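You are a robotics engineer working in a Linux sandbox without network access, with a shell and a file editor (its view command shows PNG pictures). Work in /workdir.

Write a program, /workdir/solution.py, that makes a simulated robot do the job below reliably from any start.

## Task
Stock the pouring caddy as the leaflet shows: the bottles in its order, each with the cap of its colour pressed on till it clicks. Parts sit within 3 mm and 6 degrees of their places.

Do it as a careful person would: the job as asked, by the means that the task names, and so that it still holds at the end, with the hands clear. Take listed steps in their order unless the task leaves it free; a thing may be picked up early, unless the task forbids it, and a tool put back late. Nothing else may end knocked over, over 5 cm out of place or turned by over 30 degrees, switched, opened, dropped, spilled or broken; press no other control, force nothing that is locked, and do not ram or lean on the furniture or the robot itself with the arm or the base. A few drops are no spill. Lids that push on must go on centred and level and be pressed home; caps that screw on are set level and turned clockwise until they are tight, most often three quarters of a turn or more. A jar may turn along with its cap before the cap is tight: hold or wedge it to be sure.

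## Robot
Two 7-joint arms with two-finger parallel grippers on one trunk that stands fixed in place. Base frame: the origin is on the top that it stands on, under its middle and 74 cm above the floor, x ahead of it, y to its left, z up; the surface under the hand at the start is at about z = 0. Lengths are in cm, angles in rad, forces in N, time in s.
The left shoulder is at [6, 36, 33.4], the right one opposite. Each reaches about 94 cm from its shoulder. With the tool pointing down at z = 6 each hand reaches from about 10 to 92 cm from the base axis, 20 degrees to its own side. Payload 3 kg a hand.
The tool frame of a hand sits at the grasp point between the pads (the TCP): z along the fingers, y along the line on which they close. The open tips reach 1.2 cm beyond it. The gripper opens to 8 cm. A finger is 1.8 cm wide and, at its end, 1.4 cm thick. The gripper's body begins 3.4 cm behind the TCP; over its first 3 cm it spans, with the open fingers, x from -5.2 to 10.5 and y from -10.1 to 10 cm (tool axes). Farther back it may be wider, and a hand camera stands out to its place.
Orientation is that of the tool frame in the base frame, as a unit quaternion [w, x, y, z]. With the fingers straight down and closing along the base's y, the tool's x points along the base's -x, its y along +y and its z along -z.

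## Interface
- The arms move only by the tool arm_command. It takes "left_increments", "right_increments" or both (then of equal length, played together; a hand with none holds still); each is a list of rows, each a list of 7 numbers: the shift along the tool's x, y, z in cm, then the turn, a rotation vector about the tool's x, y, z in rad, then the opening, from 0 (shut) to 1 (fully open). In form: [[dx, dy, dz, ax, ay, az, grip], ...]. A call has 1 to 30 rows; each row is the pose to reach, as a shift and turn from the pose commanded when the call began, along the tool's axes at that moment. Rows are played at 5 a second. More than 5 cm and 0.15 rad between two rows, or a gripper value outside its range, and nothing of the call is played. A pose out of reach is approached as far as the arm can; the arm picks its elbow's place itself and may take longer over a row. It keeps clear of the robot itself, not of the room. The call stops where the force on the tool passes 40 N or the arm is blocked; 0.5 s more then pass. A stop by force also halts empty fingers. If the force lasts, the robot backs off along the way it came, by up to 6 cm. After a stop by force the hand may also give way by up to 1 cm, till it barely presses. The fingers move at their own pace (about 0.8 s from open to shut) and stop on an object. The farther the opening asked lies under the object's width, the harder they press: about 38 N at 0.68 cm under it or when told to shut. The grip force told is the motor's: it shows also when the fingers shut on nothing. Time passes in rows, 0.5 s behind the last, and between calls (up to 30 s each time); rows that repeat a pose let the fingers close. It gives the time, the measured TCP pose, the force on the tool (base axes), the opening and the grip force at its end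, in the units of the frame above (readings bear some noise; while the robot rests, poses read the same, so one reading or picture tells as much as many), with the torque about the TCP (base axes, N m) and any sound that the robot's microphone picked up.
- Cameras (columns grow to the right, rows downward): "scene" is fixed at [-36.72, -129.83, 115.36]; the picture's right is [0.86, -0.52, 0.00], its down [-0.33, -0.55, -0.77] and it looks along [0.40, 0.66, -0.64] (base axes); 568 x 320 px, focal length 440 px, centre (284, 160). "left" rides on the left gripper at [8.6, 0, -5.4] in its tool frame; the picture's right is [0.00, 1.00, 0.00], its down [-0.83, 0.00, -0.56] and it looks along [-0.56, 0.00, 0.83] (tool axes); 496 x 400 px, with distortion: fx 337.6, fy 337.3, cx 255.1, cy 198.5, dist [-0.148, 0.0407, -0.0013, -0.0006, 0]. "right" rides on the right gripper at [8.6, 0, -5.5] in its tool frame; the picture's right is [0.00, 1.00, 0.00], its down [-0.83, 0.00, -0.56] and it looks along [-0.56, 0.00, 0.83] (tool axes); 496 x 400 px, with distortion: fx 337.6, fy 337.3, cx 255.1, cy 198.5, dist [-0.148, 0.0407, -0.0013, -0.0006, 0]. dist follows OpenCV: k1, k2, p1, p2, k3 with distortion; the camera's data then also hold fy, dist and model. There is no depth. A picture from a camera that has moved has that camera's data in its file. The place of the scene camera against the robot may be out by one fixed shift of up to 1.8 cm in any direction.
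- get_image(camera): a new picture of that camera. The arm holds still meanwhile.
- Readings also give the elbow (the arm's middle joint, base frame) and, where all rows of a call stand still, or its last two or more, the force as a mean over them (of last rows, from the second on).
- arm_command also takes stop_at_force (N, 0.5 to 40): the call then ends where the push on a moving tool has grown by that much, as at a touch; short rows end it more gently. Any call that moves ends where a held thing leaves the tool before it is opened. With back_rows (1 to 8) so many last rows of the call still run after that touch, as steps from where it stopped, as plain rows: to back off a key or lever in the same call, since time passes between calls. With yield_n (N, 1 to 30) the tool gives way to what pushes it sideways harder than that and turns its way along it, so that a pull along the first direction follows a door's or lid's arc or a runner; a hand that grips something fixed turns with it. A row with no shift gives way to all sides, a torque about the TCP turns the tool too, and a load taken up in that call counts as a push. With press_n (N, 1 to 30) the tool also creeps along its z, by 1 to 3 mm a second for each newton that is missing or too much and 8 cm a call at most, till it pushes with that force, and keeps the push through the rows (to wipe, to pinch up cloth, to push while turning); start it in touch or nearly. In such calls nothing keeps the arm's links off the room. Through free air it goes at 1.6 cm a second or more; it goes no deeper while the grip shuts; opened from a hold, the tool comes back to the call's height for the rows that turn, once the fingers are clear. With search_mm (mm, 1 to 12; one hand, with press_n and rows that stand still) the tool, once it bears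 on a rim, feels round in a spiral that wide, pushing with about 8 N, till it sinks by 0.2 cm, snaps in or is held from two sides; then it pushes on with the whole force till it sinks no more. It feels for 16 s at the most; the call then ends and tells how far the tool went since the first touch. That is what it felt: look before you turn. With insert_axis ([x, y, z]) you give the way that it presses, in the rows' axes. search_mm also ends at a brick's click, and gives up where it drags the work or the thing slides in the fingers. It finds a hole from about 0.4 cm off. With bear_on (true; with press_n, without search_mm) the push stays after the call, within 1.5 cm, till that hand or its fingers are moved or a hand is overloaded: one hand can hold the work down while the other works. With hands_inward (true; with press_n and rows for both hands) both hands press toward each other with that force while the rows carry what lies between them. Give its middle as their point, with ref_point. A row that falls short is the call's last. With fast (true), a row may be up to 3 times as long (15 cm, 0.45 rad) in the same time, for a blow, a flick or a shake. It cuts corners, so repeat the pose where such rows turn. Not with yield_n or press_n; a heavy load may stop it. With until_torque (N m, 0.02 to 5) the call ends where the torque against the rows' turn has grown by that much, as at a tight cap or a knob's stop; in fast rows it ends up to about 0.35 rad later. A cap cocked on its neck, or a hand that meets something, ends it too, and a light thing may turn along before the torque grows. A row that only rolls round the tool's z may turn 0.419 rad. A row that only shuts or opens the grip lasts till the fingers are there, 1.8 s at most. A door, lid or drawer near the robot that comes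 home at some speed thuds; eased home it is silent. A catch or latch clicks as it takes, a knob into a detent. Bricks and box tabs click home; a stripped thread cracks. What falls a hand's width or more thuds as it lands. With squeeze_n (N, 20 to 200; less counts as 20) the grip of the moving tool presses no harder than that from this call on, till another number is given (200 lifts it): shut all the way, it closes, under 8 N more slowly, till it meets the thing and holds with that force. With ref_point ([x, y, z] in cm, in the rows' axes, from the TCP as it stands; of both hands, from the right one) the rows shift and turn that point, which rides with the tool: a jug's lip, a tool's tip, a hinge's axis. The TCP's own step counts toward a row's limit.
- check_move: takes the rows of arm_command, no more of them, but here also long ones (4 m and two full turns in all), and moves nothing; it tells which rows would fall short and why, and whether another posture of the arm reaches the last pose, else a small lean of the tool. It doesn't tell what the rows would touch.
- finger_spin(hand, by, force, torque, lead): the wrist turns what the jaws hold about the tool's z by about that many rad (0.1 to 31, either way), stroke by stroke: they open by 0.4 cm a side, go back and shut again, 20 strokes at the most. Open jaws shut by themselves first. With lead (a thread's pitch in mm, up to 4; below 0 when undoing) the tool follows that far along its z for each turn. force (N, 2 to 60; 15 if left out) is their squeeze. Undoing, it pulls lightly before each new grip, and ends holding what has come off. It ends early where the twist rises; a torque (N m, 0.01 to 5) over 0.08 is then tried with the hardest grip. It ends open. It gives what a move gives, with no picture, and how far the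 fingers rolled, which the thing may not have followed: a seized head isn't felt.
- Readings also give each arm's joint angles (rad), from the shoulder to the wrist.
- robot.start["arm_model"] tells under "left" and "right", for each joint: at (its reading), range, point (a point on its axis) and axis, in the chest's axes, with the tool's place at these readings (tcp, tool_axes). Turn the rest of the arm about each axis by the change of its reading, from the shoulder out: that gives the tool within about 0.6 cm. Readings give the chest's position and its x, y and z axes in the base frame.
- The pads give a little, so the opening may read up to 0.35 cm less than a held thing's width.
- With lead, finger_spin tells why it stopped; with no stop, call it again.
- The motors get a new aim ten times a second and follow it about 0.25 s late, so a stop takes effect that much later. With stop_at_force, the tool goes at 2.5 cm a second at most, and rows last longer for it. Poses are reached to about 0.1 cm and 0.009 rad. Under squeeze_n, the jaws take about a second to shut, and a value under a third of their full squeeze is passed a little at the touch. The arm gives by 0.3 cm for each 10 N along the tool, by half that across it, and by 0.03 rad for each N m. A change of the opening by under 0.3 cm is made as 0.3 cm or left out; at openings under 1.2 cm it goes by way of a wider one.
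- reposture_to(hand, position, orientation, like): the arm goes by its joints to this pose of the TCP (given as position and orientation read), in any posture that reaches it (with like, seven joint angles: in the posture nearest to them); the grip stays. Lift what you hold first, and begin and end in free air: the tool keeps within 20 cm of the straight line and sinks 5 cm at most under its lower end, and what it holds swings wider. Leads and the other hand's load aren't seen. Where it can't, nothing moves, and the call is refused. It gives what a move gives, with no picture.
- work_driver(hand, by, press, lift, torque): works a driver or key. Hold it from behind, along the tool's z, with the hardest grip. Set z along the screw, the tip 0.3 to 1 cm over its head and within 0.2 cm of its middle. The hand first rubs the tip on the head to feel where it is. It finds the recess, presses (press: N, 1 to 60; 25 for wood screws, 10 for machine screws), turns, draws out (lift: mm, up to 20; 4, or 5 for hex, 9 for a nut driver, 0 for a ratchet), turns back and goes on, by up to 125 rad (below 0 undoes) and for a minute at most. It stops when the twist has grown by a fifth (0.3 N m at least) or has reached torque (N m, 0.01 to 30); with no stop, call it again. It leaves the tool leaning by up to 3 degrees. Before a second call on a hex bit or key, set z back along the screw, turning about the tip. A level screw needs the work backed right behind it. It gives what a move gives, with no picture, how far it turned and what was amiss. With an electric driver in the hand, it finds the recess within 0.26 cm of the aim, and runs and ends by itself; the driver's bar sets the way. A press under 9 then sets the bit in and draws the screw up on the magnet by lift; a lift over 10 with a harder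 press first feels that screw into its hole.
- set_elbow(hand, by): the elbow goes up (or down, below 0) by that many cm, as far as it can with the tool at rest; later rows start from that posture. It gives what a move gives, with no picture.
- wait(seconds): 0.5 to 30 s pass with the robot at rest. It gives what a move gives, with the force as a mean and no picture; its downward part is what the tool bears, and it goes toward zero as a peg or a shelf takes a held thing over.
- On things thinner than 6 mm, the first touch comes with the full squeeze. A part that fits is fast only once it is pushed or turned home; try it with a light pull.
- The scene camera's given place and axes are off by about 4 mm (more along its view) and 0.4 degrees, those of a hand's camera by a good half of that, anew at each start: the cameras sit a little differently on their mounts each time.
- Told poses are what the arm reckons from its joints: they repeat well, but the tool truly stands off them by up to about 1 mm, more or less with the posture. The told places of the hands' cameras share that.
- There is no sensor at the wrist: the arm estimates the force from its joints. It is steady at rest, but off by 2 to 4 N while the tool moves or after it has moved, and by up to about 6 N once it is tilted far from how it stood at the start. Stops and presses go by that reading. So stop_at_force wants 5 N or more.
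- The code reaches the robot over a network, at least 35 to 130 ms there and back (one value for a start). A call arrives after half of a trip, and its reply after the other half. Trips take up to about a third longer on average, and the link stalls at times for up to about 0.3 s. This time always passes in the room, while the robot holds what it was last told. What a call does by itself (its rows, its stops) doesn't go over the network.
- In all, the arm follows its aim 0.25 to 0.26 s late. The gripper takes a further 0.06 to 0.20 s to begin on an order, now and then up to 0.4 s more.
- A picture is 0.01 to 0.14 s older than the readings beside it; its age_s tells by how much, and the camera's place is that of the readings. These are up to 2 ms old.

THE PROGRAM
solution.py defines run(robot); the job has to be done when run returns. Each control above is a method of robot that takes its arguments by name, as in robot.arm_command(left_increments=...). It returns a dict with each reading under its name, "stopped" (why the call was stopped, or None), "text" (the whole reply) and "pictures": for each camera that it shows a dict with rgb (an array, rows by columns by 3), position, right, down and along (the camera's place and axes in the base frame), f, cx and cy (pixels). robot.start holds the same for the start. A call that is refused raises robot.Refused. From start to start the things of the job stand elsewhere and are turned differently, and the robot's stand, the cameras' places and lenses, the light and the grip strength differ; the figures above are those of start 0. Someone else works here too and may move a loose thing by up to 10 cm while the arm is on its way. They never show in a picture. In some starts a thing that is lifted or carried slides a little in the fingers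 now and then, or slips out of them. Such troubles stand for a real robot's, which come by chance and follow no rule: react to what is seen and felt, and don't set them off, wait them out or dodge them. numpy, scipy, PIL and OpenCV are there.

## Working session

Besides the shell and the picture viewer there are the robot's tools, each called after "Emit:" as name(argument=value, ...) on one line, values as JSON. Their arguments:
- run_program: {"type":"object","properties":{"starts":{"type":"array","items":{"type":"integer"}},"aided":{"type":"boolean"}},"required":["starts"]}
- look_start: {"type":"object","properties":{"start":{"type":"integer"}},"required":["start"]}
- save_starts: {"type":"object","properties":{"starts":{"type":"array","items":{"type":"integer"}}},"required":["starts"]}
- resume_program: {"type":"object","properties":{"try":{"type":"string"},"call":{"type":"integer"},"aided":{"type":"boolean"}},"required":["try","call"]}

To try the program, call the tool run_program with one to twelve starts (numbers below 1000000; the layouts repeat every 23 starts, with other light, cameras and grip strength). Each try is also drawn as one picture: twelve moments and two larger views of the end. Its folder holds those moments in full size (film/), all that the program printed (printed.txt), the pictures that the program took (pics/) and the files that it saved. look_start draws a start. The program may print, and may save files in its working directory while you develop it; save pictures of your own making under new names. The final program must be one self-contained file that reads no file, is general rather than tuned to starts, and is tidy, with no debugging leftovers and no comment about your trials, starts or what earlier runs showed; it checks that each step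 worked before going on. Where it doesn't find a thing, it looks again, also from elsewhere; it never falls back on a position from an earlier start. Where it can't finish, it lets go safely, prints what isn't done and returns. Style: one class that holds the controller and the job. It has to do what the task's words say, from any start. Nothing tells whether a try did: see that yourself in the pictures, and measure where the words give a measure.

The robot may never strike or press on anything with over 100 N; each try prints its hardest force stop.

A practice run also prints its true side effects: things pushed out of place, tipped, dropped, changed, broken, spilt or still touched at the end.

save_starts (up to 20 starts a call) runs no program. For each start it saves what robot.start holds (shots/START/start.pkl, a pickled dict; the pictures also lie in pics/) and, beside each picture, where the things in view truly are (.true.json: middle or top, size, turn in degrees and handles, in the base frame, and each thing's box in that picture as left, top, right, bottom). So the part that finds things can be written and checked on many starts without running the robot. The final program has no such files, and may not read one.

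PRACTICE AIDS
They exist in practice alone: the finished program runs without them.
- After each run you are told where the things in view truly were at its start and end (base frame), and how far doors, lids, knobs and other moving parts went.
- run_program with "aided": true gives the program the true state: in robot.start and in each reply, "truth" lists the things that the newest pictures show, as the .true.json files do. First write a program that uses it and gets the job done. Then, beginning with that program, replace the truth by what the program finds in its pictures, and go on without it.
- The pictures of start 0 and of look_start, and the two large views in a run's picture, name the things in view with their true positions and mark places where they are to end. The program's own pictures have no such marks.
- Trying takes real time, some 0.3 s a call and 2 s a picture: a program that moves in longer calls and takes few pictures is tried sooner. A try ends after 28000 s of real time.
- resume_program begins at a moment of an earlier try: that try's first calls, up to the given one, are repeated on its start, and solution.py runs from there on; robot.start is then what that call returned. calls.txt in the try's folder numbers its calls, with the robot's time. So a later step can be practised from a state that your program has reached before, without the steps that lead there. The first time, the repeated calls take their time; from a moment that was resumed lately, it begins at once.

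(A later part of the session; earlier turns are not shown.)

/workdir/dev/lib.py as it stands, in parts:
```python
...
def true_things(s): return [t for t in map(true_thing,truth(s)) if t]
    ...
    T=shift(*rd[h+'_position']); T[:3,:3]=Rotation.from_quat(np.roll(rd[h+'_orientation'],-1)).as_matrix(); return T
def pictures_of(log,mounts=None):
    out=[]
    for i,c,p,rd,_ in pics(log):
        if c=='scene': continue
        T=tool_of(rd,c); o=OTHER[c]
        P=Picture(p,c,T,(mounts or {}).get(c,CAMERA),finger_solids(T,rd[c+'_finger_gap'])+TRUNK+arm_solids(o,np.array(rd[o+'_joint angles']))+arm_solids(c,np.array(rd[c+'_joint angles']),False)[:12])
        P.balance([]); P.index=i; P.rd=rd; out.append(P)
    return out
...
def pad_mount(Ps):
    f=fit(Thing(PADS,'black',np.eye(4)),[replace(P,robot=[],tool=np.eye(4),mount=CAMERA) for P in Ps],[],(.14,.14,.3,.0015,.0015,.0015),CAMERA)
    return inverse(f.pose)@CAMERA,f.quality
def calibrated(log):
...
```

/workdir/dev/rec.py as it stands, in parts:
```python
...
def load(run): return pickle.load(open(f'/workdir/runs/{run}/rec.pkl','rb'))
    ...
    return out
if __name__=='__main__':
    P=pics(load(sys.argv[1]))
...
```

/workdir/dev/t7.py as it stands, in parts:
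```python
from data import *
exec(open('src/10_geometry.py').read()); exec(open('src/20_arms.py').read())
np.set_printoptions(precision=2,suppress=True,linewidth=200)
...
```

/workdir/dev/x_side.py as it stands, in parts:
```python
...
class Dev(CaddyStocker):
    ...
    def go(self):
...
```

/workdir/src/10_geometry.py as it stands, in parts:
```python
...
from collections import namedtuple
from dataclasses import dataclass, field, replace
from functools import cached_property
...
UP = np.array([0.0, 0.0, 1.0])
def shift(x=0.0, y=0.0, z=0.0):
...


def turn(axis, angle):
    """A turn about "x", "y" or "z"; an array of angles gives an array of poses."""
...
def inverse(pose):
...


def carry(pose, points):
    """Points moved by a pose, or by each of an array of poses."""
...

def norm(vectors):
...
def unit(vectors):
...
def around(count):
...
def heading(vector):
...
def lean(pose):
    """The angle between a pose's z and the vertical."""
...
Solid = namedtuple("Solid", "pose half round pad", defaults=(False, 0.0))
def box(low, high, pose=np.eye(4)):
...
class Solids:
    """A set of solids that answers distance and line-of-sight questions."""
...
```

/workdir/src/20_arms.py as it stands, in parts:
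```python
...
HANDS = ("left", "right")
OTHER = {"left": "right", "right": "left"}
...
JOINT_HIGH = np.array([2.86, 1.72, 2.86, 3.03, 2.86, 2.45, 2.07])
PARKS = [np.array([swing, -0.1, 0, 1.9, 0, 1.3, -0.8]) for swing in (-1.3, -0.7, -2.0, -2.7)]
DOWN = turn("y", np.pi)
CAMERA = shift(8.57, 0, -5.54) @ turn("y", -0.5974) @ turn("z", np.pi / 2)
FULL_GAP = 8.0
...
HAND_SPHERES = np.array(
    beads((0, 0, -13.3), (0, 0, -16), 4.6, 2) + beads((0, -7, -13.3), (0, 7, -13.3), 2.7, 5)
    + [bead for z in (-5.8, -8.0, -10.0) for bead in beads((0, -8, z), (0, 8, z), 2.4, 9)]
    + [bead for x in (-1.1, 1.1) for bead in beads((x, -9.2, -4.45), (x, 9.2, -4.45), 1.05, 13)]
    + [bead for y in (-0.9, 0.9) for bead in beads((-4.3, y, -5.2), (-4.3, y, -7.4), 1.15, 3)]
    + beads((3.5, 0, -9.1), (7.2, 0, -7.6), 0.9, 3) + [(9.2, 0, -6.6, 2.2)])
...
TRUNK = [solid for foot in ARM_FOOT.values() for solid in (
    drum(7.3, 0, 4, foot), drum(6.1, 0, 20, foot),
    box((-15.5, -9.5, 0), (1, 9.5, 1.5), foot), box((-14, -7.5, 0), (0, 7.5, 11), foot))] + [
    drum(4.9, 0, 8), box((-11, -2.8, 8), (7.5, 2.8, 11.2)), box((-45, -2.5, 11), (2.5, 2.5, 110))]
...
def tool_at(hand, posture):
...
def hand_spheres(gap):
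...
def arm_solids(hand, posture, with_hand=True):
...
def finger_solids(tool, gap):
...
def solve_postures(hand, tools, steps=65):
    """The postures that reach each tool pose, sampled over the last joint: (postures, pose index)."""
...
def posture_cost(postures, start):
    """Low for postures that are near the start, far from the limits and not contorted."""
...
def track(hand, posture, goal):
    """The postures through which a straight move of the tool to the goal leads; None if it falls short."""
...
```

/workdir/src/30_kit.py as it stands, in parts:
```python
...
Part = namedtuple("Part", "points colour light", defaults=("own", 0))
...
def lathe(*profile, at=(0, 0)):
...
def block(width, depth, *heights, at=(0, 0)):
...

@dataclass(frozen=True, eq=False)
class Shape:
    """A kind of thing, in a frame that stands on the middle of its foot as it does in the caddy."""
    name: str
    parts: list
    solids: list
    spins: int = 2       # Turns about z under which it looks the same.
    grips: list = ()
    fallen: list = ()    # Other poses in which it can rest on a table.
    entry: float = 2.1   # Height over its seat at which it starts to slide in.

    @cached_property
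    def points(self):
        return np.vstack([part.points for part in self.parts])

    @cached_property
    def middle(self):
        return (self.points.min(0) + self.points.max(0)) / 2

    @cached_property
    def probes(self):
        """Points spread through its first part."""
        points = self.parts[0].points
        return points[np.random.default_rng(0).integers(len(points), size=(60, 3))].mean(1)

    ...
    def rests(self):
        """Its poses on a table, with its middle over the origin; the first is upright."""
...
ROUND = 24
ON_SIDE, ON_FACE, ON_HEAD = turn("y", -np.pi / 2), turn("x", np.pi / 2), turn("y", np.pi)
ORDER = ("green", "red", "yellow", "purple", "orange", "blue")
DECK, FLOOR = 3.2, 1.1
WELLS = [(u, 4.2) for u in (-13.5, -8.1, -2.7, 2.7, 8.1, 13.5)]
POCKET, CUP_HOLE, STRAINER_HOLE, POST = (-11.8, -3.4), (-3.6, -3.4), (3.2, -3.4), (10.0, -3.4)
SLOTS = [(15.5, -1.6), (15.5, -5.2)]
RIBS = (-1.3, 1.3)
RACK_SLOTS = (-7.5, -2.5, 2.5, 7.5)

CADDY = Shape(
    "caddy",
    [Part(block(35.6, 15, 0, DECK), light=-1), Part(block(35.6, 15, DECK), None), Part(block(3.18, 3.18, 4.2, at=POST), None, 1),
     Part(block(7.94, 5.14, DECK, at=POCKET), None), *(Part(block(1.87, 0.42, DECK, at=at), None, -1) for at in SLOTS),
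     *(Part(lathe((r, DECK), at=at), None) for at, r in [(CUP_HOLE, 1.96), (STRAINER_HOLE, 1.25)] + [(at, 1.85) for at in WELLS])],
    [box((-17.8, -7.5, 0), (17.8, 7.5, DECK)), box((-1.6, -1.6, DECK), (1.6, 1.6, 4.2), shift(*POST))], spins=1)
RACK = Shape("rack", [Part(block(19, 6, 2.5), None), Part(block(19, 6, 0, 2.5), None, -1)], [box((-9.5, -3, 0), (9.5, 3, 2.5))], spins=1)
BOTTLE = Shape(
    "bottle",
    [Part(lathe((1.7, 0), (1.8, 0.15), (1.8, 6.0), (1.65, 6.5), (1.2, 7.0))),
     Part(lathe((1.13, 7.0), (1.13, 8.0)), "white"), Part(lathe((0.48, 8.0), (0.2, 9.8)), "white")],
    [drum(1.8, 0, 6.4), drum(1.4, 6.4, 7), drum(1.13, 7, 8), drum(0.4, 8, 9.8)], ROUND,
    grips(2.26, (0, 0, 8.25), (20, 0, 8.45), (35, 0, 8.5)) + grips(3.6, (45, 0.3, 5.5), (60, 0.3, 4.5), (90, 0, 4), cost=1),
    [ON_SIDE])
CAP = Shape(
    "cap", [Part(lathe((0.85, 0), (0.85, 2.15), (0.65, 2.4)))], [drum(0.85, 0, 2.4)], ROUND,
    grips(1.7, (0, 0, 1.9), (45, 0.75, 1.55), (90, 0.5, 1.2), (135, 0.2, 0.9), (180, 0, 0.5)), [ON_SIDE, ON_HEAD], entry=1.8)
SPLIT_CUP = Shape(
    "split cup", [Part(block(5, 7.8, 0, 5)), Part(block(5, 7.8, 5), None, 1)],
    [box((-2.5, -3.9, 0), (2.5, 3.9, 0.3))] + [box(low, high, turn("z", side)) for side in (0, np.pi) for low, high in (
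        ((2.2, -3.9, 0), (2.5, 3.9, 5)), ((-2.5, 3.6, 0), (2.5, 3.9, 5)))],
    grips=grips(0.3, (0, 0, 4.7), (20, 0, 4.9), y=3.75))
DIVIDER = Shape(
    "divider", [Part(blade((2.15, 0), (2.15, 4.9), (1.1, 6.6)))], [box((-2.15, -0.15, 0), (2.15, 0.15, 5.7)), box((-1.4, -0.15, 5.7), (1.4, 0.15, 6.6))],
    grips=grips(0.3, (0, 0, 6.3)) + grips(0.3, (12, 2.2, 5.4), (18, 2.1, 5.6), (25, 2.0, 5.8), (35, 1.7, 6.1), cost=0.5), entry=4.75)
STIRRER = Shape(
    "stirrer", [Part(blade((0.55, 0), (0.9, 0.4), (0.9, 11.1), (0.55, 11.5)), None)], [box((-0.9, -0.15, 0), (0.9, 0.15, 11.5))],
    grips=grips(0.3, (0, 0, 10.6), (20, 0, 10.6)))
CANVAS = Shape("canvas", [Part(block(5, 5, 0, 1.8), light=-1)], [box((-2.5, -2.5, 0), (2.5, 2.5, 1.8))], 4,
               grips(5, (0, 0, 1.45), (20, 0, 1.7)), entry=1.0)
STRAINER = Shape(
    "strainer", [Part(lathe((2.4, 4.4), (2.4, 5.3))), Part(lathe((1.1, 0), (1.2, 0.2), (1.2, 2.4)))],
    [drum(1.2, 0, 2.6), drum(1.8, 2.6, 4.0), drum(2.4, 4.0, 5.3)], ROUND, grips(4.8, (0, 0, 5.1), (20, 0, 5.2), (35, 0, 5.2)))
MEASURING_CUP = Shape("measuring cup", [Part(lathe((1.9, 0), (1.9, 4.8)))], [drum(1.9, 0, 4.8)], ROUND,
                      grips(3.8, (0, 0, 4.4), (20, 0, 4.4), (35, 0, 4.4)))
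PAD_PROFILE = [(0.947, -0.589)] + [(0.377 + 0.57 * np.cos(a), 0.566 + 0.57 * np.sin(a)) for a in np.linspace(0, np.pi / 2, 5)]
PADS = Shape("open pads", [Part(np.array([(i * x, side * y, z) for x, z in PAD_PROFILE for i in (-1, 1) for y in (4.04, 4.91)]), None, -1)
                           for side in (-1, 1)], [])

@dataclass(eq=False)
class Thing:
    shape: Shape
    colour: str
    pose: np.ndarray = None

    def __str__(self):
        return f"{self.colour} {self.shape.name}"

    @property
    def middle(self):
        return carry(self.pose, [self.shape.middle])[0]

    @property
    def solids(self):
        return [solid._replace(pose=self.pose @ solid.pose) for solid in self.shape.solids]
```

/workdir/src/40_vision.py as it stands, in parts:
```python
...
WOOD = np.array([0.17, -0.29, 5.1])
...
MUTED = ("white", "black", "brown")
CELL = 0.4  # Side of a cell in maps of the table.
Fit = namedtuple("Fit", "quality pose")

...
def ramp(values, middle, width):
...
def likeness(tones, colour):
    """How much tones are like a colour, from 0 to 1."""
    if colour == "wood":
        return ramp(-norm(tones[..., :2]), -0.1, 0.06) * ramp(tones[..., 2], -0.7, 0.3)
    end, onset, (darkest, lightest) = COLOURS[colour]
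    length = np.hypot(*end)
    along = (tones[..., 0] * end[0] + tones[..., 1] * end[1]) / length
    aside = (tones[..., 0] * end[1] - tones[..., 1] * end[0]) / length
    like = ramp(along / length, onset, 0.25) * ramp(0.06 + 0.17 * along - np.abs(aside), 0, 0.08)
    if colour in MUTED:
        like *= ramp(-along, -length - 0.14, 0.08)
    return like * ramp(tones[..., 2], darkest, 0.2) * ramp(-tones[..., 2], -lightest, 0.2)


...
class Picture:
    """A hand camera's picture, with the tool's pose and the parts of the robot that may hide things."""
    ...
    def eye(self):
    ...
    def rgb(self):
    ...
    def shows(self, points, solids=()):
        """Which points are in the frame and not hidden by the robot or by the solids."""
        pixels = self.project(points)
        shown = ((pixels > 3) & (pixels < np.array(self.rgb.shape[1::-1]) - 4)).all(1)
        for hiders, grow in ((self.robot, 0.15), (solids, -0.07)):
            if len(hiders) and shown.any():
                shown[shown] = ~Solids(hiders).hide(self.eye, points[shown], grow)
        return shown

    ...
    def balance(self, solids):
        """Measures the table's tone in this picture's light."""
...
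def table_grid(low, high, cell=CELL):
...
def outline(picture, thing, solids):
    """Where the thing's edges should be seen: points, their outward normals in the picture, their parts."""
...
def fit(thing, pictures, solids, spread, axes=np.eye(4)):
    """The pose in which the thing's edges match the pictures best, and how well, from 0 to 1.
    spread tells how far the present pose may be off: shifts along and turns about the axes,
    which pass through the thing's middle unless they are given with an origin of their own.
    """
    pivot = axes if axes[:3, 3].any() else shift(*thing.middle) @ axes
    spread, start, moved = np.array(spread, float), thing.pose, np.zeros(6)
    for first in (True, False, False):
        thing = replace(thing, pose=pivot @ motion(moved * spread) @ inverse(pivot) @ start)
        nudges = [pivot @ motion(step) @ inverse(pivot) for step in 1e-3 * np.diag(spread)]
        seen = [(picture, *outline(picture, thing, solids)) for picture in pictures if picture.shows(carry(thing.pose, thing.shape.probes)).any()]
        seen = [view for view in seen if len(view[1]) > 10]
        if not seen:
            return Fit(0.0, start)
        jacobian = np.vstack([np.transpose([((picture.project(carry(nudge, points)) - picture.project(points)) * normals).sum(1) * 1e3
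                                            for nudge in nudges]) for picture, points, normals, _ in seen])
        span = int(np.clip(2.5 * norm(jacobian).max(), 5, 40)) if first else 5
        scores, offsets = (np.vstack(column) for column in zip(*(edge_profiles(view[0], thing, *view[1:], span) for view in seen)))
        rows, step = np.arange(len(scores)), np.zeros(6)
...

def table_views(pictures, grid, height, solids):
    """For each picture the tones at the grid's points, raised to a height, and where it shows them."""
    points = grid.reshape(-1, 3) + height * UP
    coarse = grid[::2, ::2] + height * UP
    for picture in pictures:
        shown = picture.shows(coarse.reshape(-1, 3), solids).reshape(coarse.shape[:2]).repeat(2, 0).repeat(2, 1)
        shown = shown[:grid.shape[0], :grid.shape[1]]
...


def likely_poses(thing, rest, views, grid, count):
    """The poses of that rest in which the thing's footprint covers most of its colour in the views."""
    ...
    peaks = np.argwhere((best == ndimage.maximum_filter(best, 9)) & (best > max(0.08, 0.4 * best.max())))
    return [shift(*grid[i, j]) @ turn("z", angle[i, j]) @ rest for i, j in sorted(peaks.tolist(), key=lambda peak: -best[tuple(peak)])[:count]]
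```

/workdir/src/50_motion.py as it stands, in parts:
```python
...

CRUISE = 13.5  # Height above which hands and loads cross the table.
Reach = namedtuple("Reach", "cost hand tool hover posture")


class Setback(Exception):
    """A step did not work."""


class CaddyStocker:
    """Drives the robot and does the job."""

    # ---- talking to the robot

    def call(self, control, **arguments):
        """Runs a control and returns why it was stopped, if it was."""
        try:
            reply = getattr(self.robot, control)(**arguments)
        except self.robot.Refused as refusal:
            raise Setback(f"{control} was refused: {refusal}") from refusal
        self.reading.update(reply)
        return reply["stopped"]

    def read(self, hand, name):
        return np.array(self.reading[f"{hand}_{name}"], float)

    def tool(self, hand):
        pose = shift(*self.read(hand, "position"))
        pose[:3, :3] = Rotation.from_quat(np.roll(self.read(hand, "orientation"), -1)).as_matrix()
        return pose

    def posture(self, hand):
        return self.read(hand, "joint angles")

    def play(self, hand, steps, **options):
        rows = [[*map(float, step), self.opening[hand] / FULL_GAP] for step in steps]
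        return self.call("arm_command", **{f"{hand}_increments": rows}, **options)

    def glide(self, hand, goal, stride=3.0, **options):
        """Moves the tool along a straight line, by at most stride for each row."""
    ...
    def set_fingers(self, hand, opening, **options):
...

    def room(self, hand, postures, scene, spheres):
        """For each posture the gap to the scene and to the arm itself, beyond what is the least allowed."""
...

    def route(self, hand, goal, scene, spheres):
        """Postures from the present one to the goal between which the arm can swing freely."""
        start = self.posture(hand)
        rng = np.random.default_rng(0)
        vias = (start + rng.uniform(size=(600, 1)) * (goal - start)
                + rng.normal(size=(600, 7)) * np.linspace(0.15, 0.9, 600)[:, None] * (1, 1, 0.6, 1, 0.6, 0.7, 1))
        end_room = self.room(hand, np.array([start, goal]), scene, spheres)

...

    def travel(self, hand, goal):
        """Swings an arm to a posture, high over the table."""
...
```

```bash
cd /workdir && python3 - <<'EOF'
p='src/20_arms.py'; s=open(p).read()
s=s.replace("PARKS = [np.array([swing, -0.1, 0, 1.9, 0, 1.3, -0.8]) for swing in (-1.3, -0.7, -2.0, -2.7)]","PARK = np.array([-1.3, -0.1, 0, 1.9, 0, 1.3, -0.8])")
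open(p,'w').write(s)

p='src/30_kit.py'; s=open(p).read()
s=s.replace('''    entry: float = 2.1   # Height over its seat at which it starts to slide in.
''','''    entry: float = 2.1   # Height over its seat at which it starts to slide in.
    sure: float = 0.15   # Score from which a sighting of it counts.
''')
s=s.replace('''    @cached_property
    def probes(self):''','''    @cached_property
    def radius(self):
        return norm(self.points - self.middle).max()

    @cached_property
    def probes(self):''')
s=s.replace('''shift(*POST))], spins=1)''','''shift(*POST))], spins=1, sure=0.3)
LEAFLET = Shape("leaflet", [Part(carry(turn("y", np.pi / 6), block(0.1, 42, 0, 30)), None)],
                [box((0, -21, 0), (13, 21, 30.5), turn("y", np.pi / 6))], spins=1, sure=0.1)''')
s=s.replace("    [ON_SIDE])\n","    [ON_SIDE], sure=0.11)\n").replace("[ON_SIDE, ON_HEAD], entry=1.8)","[ON_SIDE, ON_HEAD], entry=1.8, sure=0.27)").replace("y=3.75))","y=3.75), sure=0.3)")
s=s.replace("(20, 0, 1.7)), entry=1.0)","(20, 0, 1.7)), entry=1.0, sure=0.25)").replace("(35, 0, 4.4)))","(35, 0, 4.4)), sure=0.2)")
a=s.index('@dataclass(eq=False)\nclass Thing')
s=s[:a]+'''@dataclass(eq=False)
class Thing:
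    shape: Shape
    colour: str
    pose: np.ndarray = None   # None while it is lost or in a hand.
    host: "Thing" = None      # What it belongs in or on,
    seat: np.ndarray = None   # and where, in that thing's frame.
    base: "Thing" = None      # What it is in or on now.

    def __str__(self):
        return f"{self.colour} {self.shape.name}"

    @property
    def middle(self):
        return carry(self.pose, [self.shape.middle])[0]

    @property
    def probes(self):
        return carry(self.pose, self.shape.probes)

    @property
    def solids(self):
        return [solid._replace(pose=self.pose @ solid.pose) for solid in self.shape.solids]

    @property
    def goal(self):
        return self.host.pose @ self.seat


def stock_list(caddy):
    """The things that go into the caddy, in the order of the leaflet's steps."""
    def thing(shape, colour, host, at, height, angle=0.0):
        return Thing(shape, colour, None, host, shift(*at, height) @ turn("z", angle))

    bottles = [thing(BOTTLE, colour, caddy, well, FLOOR) for colour, well in zip(ORDER, WELLS)]
    cup = thing(SPLIT_CUP, "white", caddy, POCKET, FLOOR, np.pi / 2)
    return [*bottles, *(thing(CAP, bottle.colour, bottle, (0, 0), 8.0) for bottle in bottles),
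            cup, *(thing(DIVIDER, "teal", cup, (0, rib), 0.3) for rib in RIBS),
            thing(CANVAS, "black", caddy, POST, DECK), thing(STRAINER, "pink", caddy, STRAINER_HOLE, FLOOR),
            thing(MEASURING_CUP, "sky", caddy, CUP_HOLE, FLOOR), *(thing(STIRRER, "wood", caddy, slot, FLOOR) for slot in SLOTS)]


'''
s=s.replace("RACK_SLOTS = (-7.5, -2.5, 2.5, 7.5)\n","RACK_SLOTS = [shift(u, 0, 0.5) @ turn(\"z\", np.pi / 2) for u in (-7.5, -2.5, 2.5, 7.5)]\n")
open(p,'w').write(s)

p='src/40_vision.py'; s=open(p).read()
s=s.replace("ramp(-norm(tones[..., :2]), -0.1, 0.06) * ramp(tones[..., 2], -0.7, 0.3)","ramp(-norm(tones[..., :2]), -0.12, 0.06) * ramp(tones[..., 2], -0.9, 0.3)")
s=s.replace('Fit = namedtuple("Fit", "quality pose")','Fit = namedtuple("Fit", "score pose")')
s=s.replace("np.array(self.rgb.shape[1::-1])","np.array(np.shape(self.data[\"rgb\"])[1::-1])")
s=s.replace("picture.shows(carry(thing.pose, thing.shape.probes)).any()","picture.shows(thing.probes).any()")
s=s.replace('''def table_views(''','''def sight(thing, pictures, solids, spread, axes=np.eye(4)):
    """Like fit, with a score that also counts how well the thing's colour fills its outline."""
    found = fit(thing, pictures, solids, spread, axes)
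    probes = carry(found.pose, thing.shape.probes)
    fill = np.concatenate([likeness(picture.tones(probes), thing.colour)[picture.shows(probes, solids)] for picture in pictures])
    return found._replace(score=found.score * fill.sum() / (len(fill) + 1))


def sliding(thing, reach):
    """The spread of a thing that may have slid and turned on a level surface."""
    is_round = thing.shape.spins == ROUND and abs(thing.pose[2, 2]) > 0.9
    return reach, reach, 0, 0, 0, 0 if is_round else reach / (0.4 + 0.6 * thing.shape.radius)


def table_views(''')
s=s.replace('''    return [shift(*grid[i, j]) @ turn("z", angle[i, j]) @ rest for i, j in sorted(peaks.tolist(), key=lambda peak: -best[tuple(peak)])[:count]]''',
'''    return [shift(*grid[i, j]) @ turn("z", angle[i, j] + flip) @ rest
            for i, j in sorted(peaks.tolist(), key=lambda peak: -best[tuple(peak)])[:count]
            for flip in ((0, np.pi) if thing.shape.spins == 1 else (0,))]


def bore_depth(picture, cap, end, solids):
    """How much darker the middle of a cap's end is than its rim; None if the picture does not show that end."""
    ring = lathe((0.65, end))
    points = carry(cap.pose, np.vstack([ring, lathe((0.2, end))]))
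    outward = cap.pose[:3, 2] * np.sign(end - cap.shape.middle[2])
    if unit(picture.eye - points.mean(0)) @ outward < 0.35 or not picture.shows(points, solids).all():
        return None
    brightness = picture.tones(points)[:, 2]
    return np.percentile(brightness[:len(ring)], 30) - np.median(brightness[len(ring):])


def chart_table(pictures, grid, solids):
    """From what is bare wood in the pictures: the free cells of the table, and solids for walls and strange things."""
    wood, seen = np.zeros((2, *grid.shape[:2]), bool)
    for tones, shown in table_views(pictures, grid, 0, solids):
        wood[shown] |= likeness(tones, "wood") > 0.5
        seen |= shown
    speck = cv2.getStructuringElement(cv2.MORPH_ELLIPSE, (9, 9))
    low, high = np.percentile(grid[ndimage.binary_opening(wood, speck)], (0.05, 99.95), axis=0)
    table = ((grid >= low) & (grid <= high)).all(-1)
    taken = ndimage.binary_opening(table & seen & ~wood, speck)
    labels, count = ndimage.label(taken)
    room = [box((high[0], -200, 0), (200, 200, 200)), box((CLEAR_AHEAD, high[1], 0), (200, 200, 200)),
            box((CLEAR_AHEAD, -200, 0), (200, low[1], 200))]
    for label in range(1, count + 1):
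        middle, size, degrees = cv2.minAreaRect(np.float32(grid[labels == label][:, :2]))
        if (labels == label).sum() * CELL ** 2 > 15:
            room.append(Solid(shift(*middle, 3) @ turn("z", np.radians(degrees)), np.array([*size, 6]) / 2, False, 1.0))
    return table & seen & ~taken, room


''')
s=s.replace('CELL = 0.4  # Side of a cell in maps of the table.','CELL = 0.4  # Side of a cell in maps of the table.\nCLEAR_AHEAD = 49  # Beside the table, furniture is assumed from this far ahead on.')
open(p,'w').write(s)

p='src/50_motion.py'; s=open(p).read()
a=s.index('CRUISE ='); b=s.index('    # ---- talking')
s=s[:a]+'''CRUISE = 13.5  # Height above which hands and loads cross the table.
ATTEMPTS = 8
# Until the room has been seen, the arms keep out of the far part of the table and from beside it.
UNSEEN_ROOM = [box((64, -200, 0), (200, 200, 200)), box((CLEAR_AHEAD, -200, 0), (200, 200, 30)),
               box((CLEAR_AHEAD, 44, 0), (200, 200, 200)), box((CLEAR_AHEAD, -200, 0), (200, -44, 200))]
# A way to bring a hand straight down on a thing in that pose, from a posture that is lift above it.
Reach = namedtuple("Reach", "cost hand grip pose lift posture")
Load = namedtuple("Load", "thing hand grip")


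class Setback(Exception):
    """A step did not work."""


class CaddyStocker:
    """Drives the robot and does the job."""

    def __init__(self, robot):
        self.robot = robot
        self.reading = dict(robot.start)
        self.rng = np.random.default_rng(0)
        self.opening = dict.fromkeys(HANDS, FULL_GAP)
        self.mount = {hand: CAMERA.copy() for hand in HANDS}
        self.wood = dict.fromkeys(HANDS, WOOD)
        self.pad_views = {hand: [] for hand in HANDS}
        self.shunned = {hand: [] for hand in HANDS}
        self.caddy, self.rack, self.leaflet = Thing(CADDY, "brown"), Thing(RACK, "wood"), Thing(LEAFLET, "white")
        self.stock = stock_list(self.caddy)
        self.things = [self.caddy, self.rack, self.leaflet, *self.stock]
        self.last_seen = {}
        self.done = set()
        self.room_solids = UNSEEN_ROOM
        self.grid = self.free = None
        self.load = None

'''+s[b:]
s=s.replace('''    def room(self, hand, postures''','''    def solids(self, *without):
        return [solid for thing in self.things if thing.pose is not None and thing not in without for solid in thing.solids]

    def scene(self, hand, level, *without, other=PARK):
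        """All that an arm must keep clear of, with the table's top taken to be at that level."""
        return Solids(TRUNK + arm_solids(OTHER[hand], other) + self.room_solids + self.solids(*without)
                      + [box((-200, -200, -50), (200, 200, level))])

    def spheres(self, hand):
        """The hand, with its load."""
        spheres = hand_spheres(self.opening[hand])
        if self.load and self.load.hand == hand:
            own = self.load.thing.shape.spheres
            spheres = np.vstack([spheres, np.c_[carry(inverse(self.load.grip.pose), own[:, :3]), own[:, 3]]])
        return spheres

    def is_parked(self, hand):
        return np.abs(self.posture(hand) - PARK).max() < 0.2

    def effort(self, hand, postures):
        """The cost of going to each posture; high for those that the robot would not take before."""
        costs = posture_cost(postures, self.posture(hand)) + 0.5 * (not self.is_parked(OTHER[hand]))
        return costs + sum(4 * (np.abs(postures - shunned).max(1) < 0.4) for shunned in self.shunned[hand])

    def room(self, hand, postures''')
s=s.replace('''        rng = np.random.default_rng(0)
        vias = (start + rng.uniform(size=(600, 1)) * (goal - start)
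                + rng.normal(''','''        vias = (start + self.rng.uniform(size=(600, 1)) * (goal - start)
                + self.rng.normal(''')
a=s.index('    def travel(')
s=s[:a]+'''    def swing(self, hand, goal):
        """Swings an arm to a posture, high over the table."""
        scene = self.scene(hand, CRUISE - 1, other=self.posture(OTHER[hand]))
        points = self.route(hand, goal, scene, self.spheres(hand))
        for a, b in zip(points, points[1:]):
            for posture in np.linspace(a, b, int(np.abs(b - a)[:6].max() / 0.9) + 2)[1:]:
                pose = tool_at(hand, posture)
                stopped = self.call("reposture_to", hand=hand, position=pose[:3, 3].tolist(), like=posture.tolist(),
                                    orientation=np.roll(Rotation.from_matrix(pose[:3, :3]).as_quat(), 1).tolist())
                if stopped:
                    raise Setback(stopped)

    def park(self, hand):
        for _ in range(3):
            with suppress(Setback):
                if not self.is_parked(hand):
                    self.swing(hand, PARK)
        if not self.is_parked(hand):
            raise Setback(f"the {hand} arm cannot get out of the way")

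    def travel(self, hand, goal):
        """Parks the other arm and brings this one to a posture."""
        self.park(OTHER[hand])
        try:
            self.swing(hand, goal)
        except Setback:
            self.shunned[hand].append(goal)
            raise

    def rise(self, hand):
        """Takes a hand straight up till it and its load are clear of all that stands on the table."""
        tool, spheres = self.tool(hand), self.spheres(hand)
        lift = CRUISE - (carry(tool, spheres[:, :3])[:, 2] - spheres[:, 3]).min()
        return self.glide(hand, shift(z=lift) @ tool, 1.5) if lift > 0.5 else None

'''
open(p,'w').write(s)
p='src/10_geometry.py'; s=open(p).read()
s=s.replace("from dataclasses","from contextlib import suppress\nfrom dataclasses")
open(p,'w').write(s)
EOF
cat > src/60_seeing.py <<'EOF'
    # ---- seeing

    def calibrate(self, hand, data):
        """Measures how the camera sits on its hand, from where it shows the open pads."""
        self.pad_views[hand].append(Picture(data, hand, np.eye(4), CAMERA, []))
        found = fit(Thing(PADS, "black", np.eye(4)), self.pad_views[hand], [], (0.14, 0.14, 0.3, 0.0015, 0.0015, 0.0015), CAMERA)
        if found.score > 0.5:
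            self.mount[hand][:] = inverse(found.pose) @ CAMERA

    def picture(self, hand):
        self.call("wait", seconds=0.5)
        data = self.robot.get_image(camera=hand)["pictures"][hand]
        tool, gap = self.tool(hand), self.read(hand, "finger_gap")
        if gap > FULL_GAP - 0.05 and len(self.pad_views[hand]) < 5:
            self.calibrate(hand, data)
        arms = arm_solids(OTHER[hand], self.posture(OTHER[hand])) + arm_solids(hand, self.posture(hand), False)[:12]
        picture = Picture(data, hand, tool, self.mount[hand], finger_solids(tool, gap) + TRUNK + arms, self.wood[hand])
        picture.balance(self.solids())
        self.wood[hand] = picture.wood
        return picture

    def look(self, points, distance, slants, headings=around(12), without=(), earlier=()):
        """A picture from the place that shows most of the points, away from where the earlier ones were taken."""
        eyes = np.array([shift(*points.mean(0)) @ turn("z", angle) @ turn("y", -slant) @ shift(z=distance)
                         for slant in slants for angle in headings]) @ DOWN @ turn("z", np.pi / 2)
        tools, solids = eyes @ inverse(CAMERA), self.solids(*without)
        shown = np.array([replace(self.pad_views["left"][0], tool=tool, robot=TRUNK + finger_solids(tool, FULL_GAP))
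                         .shows(points, solids).mean() for tool in tools])
        view_costs = 8 * (1 - shown) + sum(4 * np.exp(-3 * norm(eyes[:, :3, 3] - old.eye) / distance) for old in earlier)
        for _ in range(4):
            options = []
            for hand in [self.load.hand] if self.load else HANDS:
                postures, index = solve_postures(hand, tools, 33)
                costs = self.effort(hand, postures) + view_costs[index]
                for batch in np.array_split(np.argsort(costs), len(costs) // 150 + 1) if len(costs) else ():
                    free = batch[self.room(hand, postures[batch], self.scene(hand, CRUISE - 1), self.spheres(hand)) > 1.5]
                    if len(free):
                        options.append((costs[free[0]], hand, postures[free[0]]))
                        break
            if options:
                _, hand, posture = min(options)
                with suppress(Setback):
                    self.travel(hand, posture)
                    return self.picture(hand)
        raise Setback("no place to look from")

    def overview(self, places, distance, earlier=()):
        """Pictures of the table around each of the places that can be looked at."""
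        pictures = []
        for place in places:
            points = table_grid(np.subtract(place, 0.4 * distance), np.add(place, 0.45 * distance), 0.1 * distance).reshape(-1, 3)
            with suppress(Setback):
                pictures.append(self.look(points, distance, (0, 0.25, 0.5), earlier=earlier))
        return pictures

    def move(self, thing, pose):
        """Notes a thing's pose, or with None that it is lost; what is in or on it goes along."""
        for rider in self.things:
            if rider.base is thing and rider.pose is not None:
                self.move(rider, None if pose is None else pose @ inverse(thing.pose) @ rider.pose)
        if thing.pose is not None:
            self.last_seen[thing] = thing.middle
        thing.pose = pose

    def spot(self, thing, pictures, grid, levels=(0,)):
        """Searches the pictures for a thing that lies somewhere on the grid; tells if it is there."""
        solids, sightings = self.solids(thing), []
        for level, rest in itertools.product(levels, thing.shape.rests):
            height = level + min(carry(rest, [thing.shape.middle])[0, 2], 4)
            for pose in likely_poses(thing, shift(z=level) @ rest, table_views(pictures, grid, height, solids), grid, 3):
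                guess = replace(thing, pose=pose)
                sightings.append(sight(guess, pictures, solids, sliding(guess, 2 if thing is self.leaflet else 0.5)))
        best = max(sightings, key=lambda sighting: sighting.score, default=None)
        if best and best.score > thing.shape.sure:
            self.move(thing, best.pose)
            thing.base = None
        return thing.pose is not None

    def spot_rack(self, pictures, grid):
        """Finds the rack by its dividers, and with it all that stands in it."""
        solids, sightings = self.solids(), []
        divider = Thing(DIVIDER, "teal")
        for pose in likely_poses(divider, shift(z=0.5), table_views(pictures, grid, 4.5, solids), grid, 2):
            pose = fit(replace(divider, pose=pose), pictures, solids, (0.4, 0.4, 0, 0, 0, 0.15)).pose
            for flip, slot in itertools.product((0, np.pi), RACK_SLOTS[:2]):
                guess = replace(self.rack, pose=pose @ turn("z", flip) @ inverse(slot))
                sightings.append(sight(guess, pictures, solids, (0.3, 0.3, 0, 0, 0, 0.06)))
        best = max(sightings, key=lambda sighting: sighting.score, default=None)
        if best and best.score > RACK.sure:
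            self.rack.pose = best.pose
            for thing, slot in zip((thing for thing in self.stock if thing.shape in (DIVIDER, STIRRER)), RACK_SLOTS):
                if thing.base is self.rack or thing not in self.last_seen:
                    thing.pose, thing.base = best.pose @ slot, self.rack

    def survey(self):
        """Finds the caddy, then the leaflet, the stock and the bounds of the room."""
        pictures = []
        for place in itertools.product((27, 40, 15), (12, -15, 42, -42)):
            pictures += self.overview([place], 48)
            if pictures and self.spot(self.caddy, pictures, table_grid((0, -70), (60, 80))):
                break
        else:
            raise Setback("the caddy was not found")
        y = self.caddy.middle[1]
        self.grid = table_grid((-6, y - 70), (80, y + 70))
        places = [(x, y + side) for side, rows in zip((42, 14, -14, -42), itertools.cycle(((18, 50), (50, 18)))) for x in rows]
        pictures += self.overview(places, 46)
        self.move(self.caddy, fit(self.caddy, pictures, [], sliding(self.caddy, 0.3)).pose)
        near = self.grid[:, 40:-30]
        self.spot(self.leaflet, pictures, near[100:, 60:-70])
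        self.spot_rack(pictures, near)
        for thing in sorted(self.stock, key=lambda thing: thing.shape is CAP):
            if thing.shape not in (DIVIDER, STIRRER):
                self.spot(thing, pictures, near)
        self.free, room = chart_table(pictures, self.grid, [solid._replace(pad=1.0) for solid in self.solids()])
        self.room_solids = room + (UNSEEN_ROOM[1:2] if self.leaflet.pose is None else [])

    def find(self, thing):
        """Looks for a lost thing: around where it was last, then all over the table, from ever new places."""
        y = self.grid[..., 1].mean()
        rounds = [([self.last_seen[thing][:2]], 36)] * 3 * (thing in self.last_seen)
        rounds += [([(x, y + side)], 40) for side in (0, -20, 20, -40, 40) for x in (12, 34, 56)]
        pictures = []
        for places, distance in rounds:
            pictures += self.overview(places, distance, pictures)
            if not pictures:
                continue
            if thing.base is self.rack or thing is self.rack or thing.shape in (DIVIDER, STIRRER) and thing not in self.last_seen:
                self.spot_rack(pictures, self.grid)
            elif not (thing.host and thing.host.pose is not None and self.is_near_seat(thing, pictures)):
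                self.spot(thing, pictures, self.grid[:, 30:-20])
            if thing.pose is not None:
                return
        raise Setback(f"the {thing} was not found")

    def is_near_seat(self, thing, pictures):
        """Tells if the pictures show the thing in its seat or stuck on its way in, and notes its pose if so."""
        solids = self.solids(thing)
        best = max((sight(replace(thing, pose=shift(z=height) @ thing.goal), pictures, solids, (0.12, 0.12, 0.4, 0.03, 0.03, 0.03 * (thing.shape.spins < ROUND)))
                    for height in (0, thing.shape.entry / 2, thing.shape.entry)), key=lambda sighting: sighting.score)
        if best.score > 0.7 * thing.shape.sure:
            self.move(thing, best.pose)
            thing.base = thing.host
        return best.score > 0.7 * thing.shape.sure

    def review(self, picture):
        """Refits the loose things in a picture, and finds those again that someone has moved."""
        lost = []
        for thing in self.things:
            if thing.pose is None or thing.base or thing is self.leaflet:
                continue
            solids = self.solids(thing) + (self.held().solids if self.load else [])
            if picture.shows(thing.probes, solids).mean() > 0.7 and norm(picture.eye - thing.middle) < 40:
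                found = sight(thing, [picture], solids, sliding(thing, 0.3))
                if found.score > 0.5 * thing.shape.sure:
                    self.move(thing, found.pose)
                else:
                    lost.append(thing)
        for thing in lost:
            self.move(thing, None)
        if lost:
            raise Setback(f"the {lost[0]} is no longer where it was")

    def face_cap(self, cap):
        """Finds out which end of a lying cap is the open one."""
        pictures, evidence = [], 0.0
        for _ in range(4):
            headings = heading(cap.pose[:3, 2]) + np.add.outer((0, np.pi), (0, -0.3, 0.3, -0.6, 0.6)).ravel()
            pictures.append(self.look(cap.probes, 27, (0.6, 0.75), headings, [cap], pictures))
            self.review(pictures[-1])
            for end, sign in ((0, 1), (2.4, -1)):
                depth = bore_depth(pictures[-1], cap, end, self.solids(cap))
                evidence += 0 if depth is None else sign * (depth - 0.15)
            if abs(evidence) > 0.1:
                break
        if evidence < 0:
            cap.pose = cap.pose @ shift(z=2.4) @ turn("x", np.pi)

EOF
cat > src/70_handling.py <<'EOF'
    # ---- planning picks and places

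    def reach(self, hand, grip, thing, poses, costs=(0.0,)):
        """The cheapest way to hold the thing by that grip in one of the poses, if there is one."""
        costs = np.repeat(costs, thing.shape.spins) + grip.cost
        poses = (np.array(poses)[:, None] @ thing.shape.turns).reshape(-1, 4, 4)
        tools = poses @ grip.pose
        spheres = hand_spheres(opening_for(grip))
        centres = carry(tools, spheres[:, :3])
        lowest = (centres[..., 2] - spheres[:, 3]).min(1)
        usable = np.flatnonzero((tools[:, 2, 2] < -0.4) & (lowest > 0.05))
        if not len(usable):
            return None
        scene = self.scene(hand, -5, thing)
        for part, least, wanted in ((slice(len(HAND_SPHERES)), 0.3, 1.0), (slice(len(HAND_SPHERES), None), 0.05, 0.4)):
            sweep = np.hstack([centres[usable, part] + height * UP for height in (0, 1, 2.5, 4.5, 7, 10)])
            gaps = scene.room(sweep, np.tile(spheres[part, 3], 6))
            costs[usable] += 3 * np.exp(-np.maximum(gaps, 0) / wanted) + 3 * np.abs(tools[usable, 2, 1])
            usable = usable[gaps > least]
            if not len(usable):
                return None
        postures, index = solve_postures(hand, tools[usable], 41)
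        index = usable[index]
        totals = costs[index] + self.effort(hand, postures)
        best = np.argsort(totals)[:250]
        if not len(best):
            return None
        gaps = self.room(hand, postures[best], self.scene(hand, 0, thing), spheres[:7])
        totals[best] += 2 * np.exp(-np.maximum(gaps, 0) / 1.5)
        for option in sorted(best[gaps > 0], key=totals.take)[:36:3]:
            pose = poses[index[option]]
            own = thing.shape.spheres
            lift = CRUISE - min(lowest[index[option]], (carry(pose, own[:, :3])[:, 2] - own[:, 3]).min())
            path = track(hand, postures[option], shift(z=lift) @ pose @ grip.pose)
            if path is not None and self.room(hand, path, scene, spheres).min() > 0:
                return Reach(totals[option], hand, grip, pose, lift, path[-1])
        return None

    def reach_seat(self, hand, grip, thing):
        """Like reach, for the thing's seat; what slides in far may be let go a little above it."""
        drops = np.arange(0, thing.shape.entry / 3 if thing.shape is not CAP else 0.1, 0.5)
        return self.reach(hand, grip, thing, [shift(z=drop) @ thing.goal for drop in drops], drops)

    def free_places(self, thing, near):
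        """Places on the table where the thing can be put down, the roomy and near ones first."""
        clearance = CELL * ndimage.distance_transform_edt(np.pad(self.free, 1))[1:-1:10, 1:-1:10].ravel()
        places = self.grid[::10, ::10].reshape(-1, 3)
        clear = Solids(self.solids(thing) + TRUNK).room(places[:, None] + UP, np.array([3.0])) + 3
        clearance = np.minimum(clearance, clear + 4 * (clear > 7.9))
        order = np.argsort(norm(places - near) - 4 * clearance + np.abs(places[:, 0] - 35))
        chosen = []
        for place in places[order][clearance[order] > min(thing.shape.radius, 4) + 2]:
            if all(norm(place - other) > 9 for other in chosen):
                chosen.append(place)
        return chosen[:10]

    def reach_stopover(self, hand, grip, thing, finishers):
        """A way to put the thing down so that one of the finishers, a hand and a grip, can take it on."""
        options = []
        for place in self.free_places(thing, thing.goal[:3, 3]):
            for rest in thing.shape.rests[:2]:
                for angle in around(1 if thing.shape.spins == ROUND and rest[2, 2] > 0.9 else 8):
                    pose = shift(*place) @ turn("z", angle) @ rest
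                    put = self.reach(hand, grip, thing, [pose])
                    takes = put and [take.cost for finisher in finishers if (take := self.reach(*finisher, thing, [pose]))]
                    if takes or put and not finishers:
                        options.append(put._replace(cost=put.cost + min(takes, default=0)))
            if len(options) > 2:
                break
        return min(options, key=lambda option: option.cost, default=None)

    def finishers(self, thing):
        """The hands and grips with which the thing can be seated, and at what cost."""
        return {(hand, number): put.cost for hand in HANDS for number, grip in enumerate(thing.shape.grips)
                if (put := self.reach_seat(hand, grip, thing))}

    def plan_pick(self, thing):
        """The best way to take the thing: so that it can be seated at once, else by way of a stopover."""
        grips, finishers = thing.shape.grips, self.finishers(thing)
        direct = [pick._replace(cost=pick.cost + cost) for (hand, number), cost in finishers.items()
                  if (pick := self.reach(hand, grips[number], thing, [thing.pose]))]
        if direct:
            return min(direct, key=lambda pick: pick.cost)
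        picks = [pick for hand in HANDS for grip in grips if (pick := self.reach(hand, grip, thing, [thing.pose]))]
        for pick in sorted(picks, key=lambda pick: pick.cost)[:3] if finishers else ():
            if self.reach_stopover(pick.hand, pick.grip, thing, [(hand, grips[number]) for hand, number in finishers]):
                return pick
        raise Setback(f"neither hand can take the {thing} to its place")

    # ---- picking and placing

    def held(self):
        """The load, as it is now in the hand."""
        return replace(self.load.thing, pose=self.tool(self.load.hand) @ inverse(self.load.grip.pose))

    def settle(self, hand, goal, point):
        """Nudges the tool until a point that rides with it is where it would be with the tool at the goal."""
        for _ in range(4):
            tool = self.tool(hand)
            miss = (carry(goal, [point]) - carry(tool, [point]))[0]
            if norm(miss * (1, 1, 0.4)) < 0.045:
                break
            self.glide(hand, shift(*0.8 * miss) @ tool)

    def check_load(self):
        thing, hand, grip = self.load
        if not -0.5 < self.read(hand, "finger_gap") - grip.width < 0.3 or self.read(hand, "finger_gap") < 0.08:
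            self.last_seen[thing] = self.held().middle
            self.load = None
            raise Setback(f"the {thing} is not in the fingers")

    def pick(self, thing):
        _, hand, grip, pose, lift, posture = self.plan_pick(thing)
        hold = inverse(thing.pose) @ pose @ grip.pose
        self.travel(hand, posture)
        self.review(self.picture(hand))
        if norm(thing.middle - carry(pose, [thing.shape.middle])[0]) > 0.7:
            raise Setback(f"the {thing} has shifted")
        self.opening[hand] = opening_for(grip)
        top = carry(thing.pose, thing.shape.points)[:, 2].max() - (thing.pose @ hold)[2, 3]
        self.lower(hand, shift(z=top + 2.5) @ thing.pose @ hold, 2.0)
        self.review(self.picture(hand))
        goal = thing.pose @ hold
        self.lower(hand, goal, 0.7, stop_at_force=7)
        self.settle(hand, goal, np.zeros(3))
        slack = inverse(goal) @ self.tool(hand)
        self.set_fingers(hand, 0, squeeze_n=200 if thing.shape is CAP else 20)
        self.load = Load(thing, hand, grip._replace(pose=grip.pose @ shift(slack[0, 3], 0, slack[2, 3])))
        self.move(thing, None)
        thing.base = None
        self.check_load()
        self.rise(hand)
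        self.check_load()

    def lower(self, hand, goal, stride, **options):
        if stopped := self.glide(hand, goal, stride, **options):
            raise Setback(stopped)

    def aim(self, host):
        """Looks at the load and at what it goes into, and corrects where both are taken to be."""
        thing, hand, grip = self.load
        picture = self.picture(hand)
        self.check_load()
        found = sight(self.held(), [picture], self.solids(), (0.12, 0.04, 0.25, 0.012, 0.03, 0.012 * (thing.shape.spins < ROUND)), picture.tool)
        if found.score > 0.4 * thing.shape.sure:
            self.load = Load(thing, hand, grip._replace(pose=inverse(found.pose) @ picture.tool))
        self.review(picture)
        if host and host.base:
            spread = np.add(sliding(host, 0.1), (0, 0, 0.05, 0, 0, 0))
            self.move(host, fit(host, [picture], self.solids(host) + self.held().solids, spread).pose)

    def place(self, put, host):
        """Brings the load down as planned, into the host or onto the table, and lets go."""
        thing, hand, _ = self.load
        local = inverse(host.pose) @ put.pose if host else put.pose
        entry = thing.shape.entry - (put.pose - thing.goal)[2, 3] if host else 0
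        self.travel(hand, put.posture)
        for stride in (2.0, 0.5):
            self.aim(host)
            pose = host.pose @ local if host else local
            above = shift(z=entry + (1.0 if stride > 1 else 0.35)) @ pose @ self.load.grip.pose
            self.lower(hand, above, stride)
        self.settle(hand, above, inverse(self.load.grip.pose)[:3, 3])
        self.glide(hand, shift(z=pose[2, 3] - self.held().pose[2, 3] - 0.1) @ self.tool(hand), 0.4, stop_at_force=7)
        self.check_load()
        down = (-self.tool(hand)[2, :3]).tolist()
        if host and self.held().pose[2, 3] - pose[2, 3] > min(0.8, entry / 2):
            self.play(hand, np.zeros((2, 6)), press_n=8, search_mm=4, insert_axis=down)
            self.check_load()
        if self.held().pose[2, 3] - pose[2, 3] > max(0.4, min(0.8, entry / 2)):
            raise Setback(f"the {thing} does not go in")
        if host and thing.shape is CAP:
            self.glide(hand, shift(z=-1.5) @ self.tool(hand), 0.15, stop_at_force=25)
            self.glide(hand, shift(z=0.3) @ self.tool(hand), 0.3)
        self.set_fingers(hand, opening_for(self.load.grip))
        self.load = None
        thing.pose, thing.base = thing.goal if host else pose, host
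        self.rise(hand)

    def deliver(self):
        thing, hand, grip = self.load
        if put := self.reach_seat(hand, grip, thing):
            self.place(put, thing.host)
            return
        finishers = [(other, thing.shape.grips[number]) for other, number in self.finishers(thing)]
        put = self.reach_stopover(hand, grip, thing, finishers)
        if not put:
            raise Setback(f"there is no place for the {thing}")
        self.place(put, None)

EOF
cat > src/80_job.py <<'EOF'
    # ---- the job

    def is_seated(self, thing, pictures):
        if not self.is_near_seat(thing, pictures):
            self.move(thing, None)
            return False
        off = inverse(thing.goal) @ thing.pose
        return norm(off[:3, 3]) < 0.35 and lean(off) < 0.09

    def recover(self):
        """Gets the hands clear of the table after a setback."""
        for hand in HANDS:
            if self.load and self.load.hand == hand:
                with suppress(Setback):
                    self.check_load()
            if not self.load and self.opening[hand] == 0:
                self.set_fingers(hand, max(self.read(hand, "finger_gap") + 0.8, 1.3))
            self.rise(hand)
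            if not self.load and self.opening[hand] < FULL_GAP:
                self.set_fingers(hand, FULL_GAP)

    def step(self, thing):
        """Takes the thing one move nearer to its seat."""
        for other in self.things:
            if other.pose is None and (other in self.last_seen or other is thing) and not (self.load and self.load.thing is other):
                self.find(other)
        if not self.load:
            if thing.shape is CAP and abs(thing.pose[2, 2]) < 0.5:
                self.face_cap(thing)
            self.pick(thing)
        hand = self.load.hand
        self.deliver()
        self.set_fingers(hand, FULL_GAP)
        if thing.base is thing.host and self.is_seated(thing, [self.picture(hand)]):
            self.done.add(thing)

    def put_in(self, thing):
        for _ in range(ATTEMPTS):
            try:
                self.step(thing)
            except Setback as setback:
                print(f"{thing}: {setback}")
                self.recover()
            if thing in self.done:
                return

    def start_up(self):
        """Lifts both hands and draws them back from whatever stands ahead."""
        for hand in HANDS:
            self.calibrate(hand, self.robot.start["pictures"][hand])
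            pose = self.tool(hand)
            pose[2, 3] = max(pose[2, 3], 39)
            self.glide(hand, pose)
            pose[0, 3] = min(pose[0, 3], 44)
            self.glide(hand, pose)

    def work(self):
        self.start_up()
        self.survey()
        for thing in self.stock:
            if thing.host is self.caddy or thing.host in self.done:
                self.put_in(thing)
        for thing in self.stock:
            if thing not in self.done:
                print(f"Not done: the {thing} is not in its place.")


def run(robot):
    CaddyStocker(robot).work()
EOF
python3 - <<'EOF'
p='/workdir/src/30_kit.py'; s=open(p).read()
s=s.replace('''@dataclass(frozen=True, eq=False)''','''def opening_for(grip):
    return max(grip.width + 0.9, 1.3)


@dataclass(frozen=True, eq=False)''')
open(p,'w').write(s)
EOF
cat > dev/t16.py <<'EOF'
from lib import *
import time
class Off(CaddyStocker):
    def __init__(s,log):
        super().__init__(type('R',(),dict(start=log[0][2]))); s.Ps=calibrated(log); s.n=0
        for h in HANDS: s.reading[h+'_joint angles']=PARK
    def overview(s,*a):
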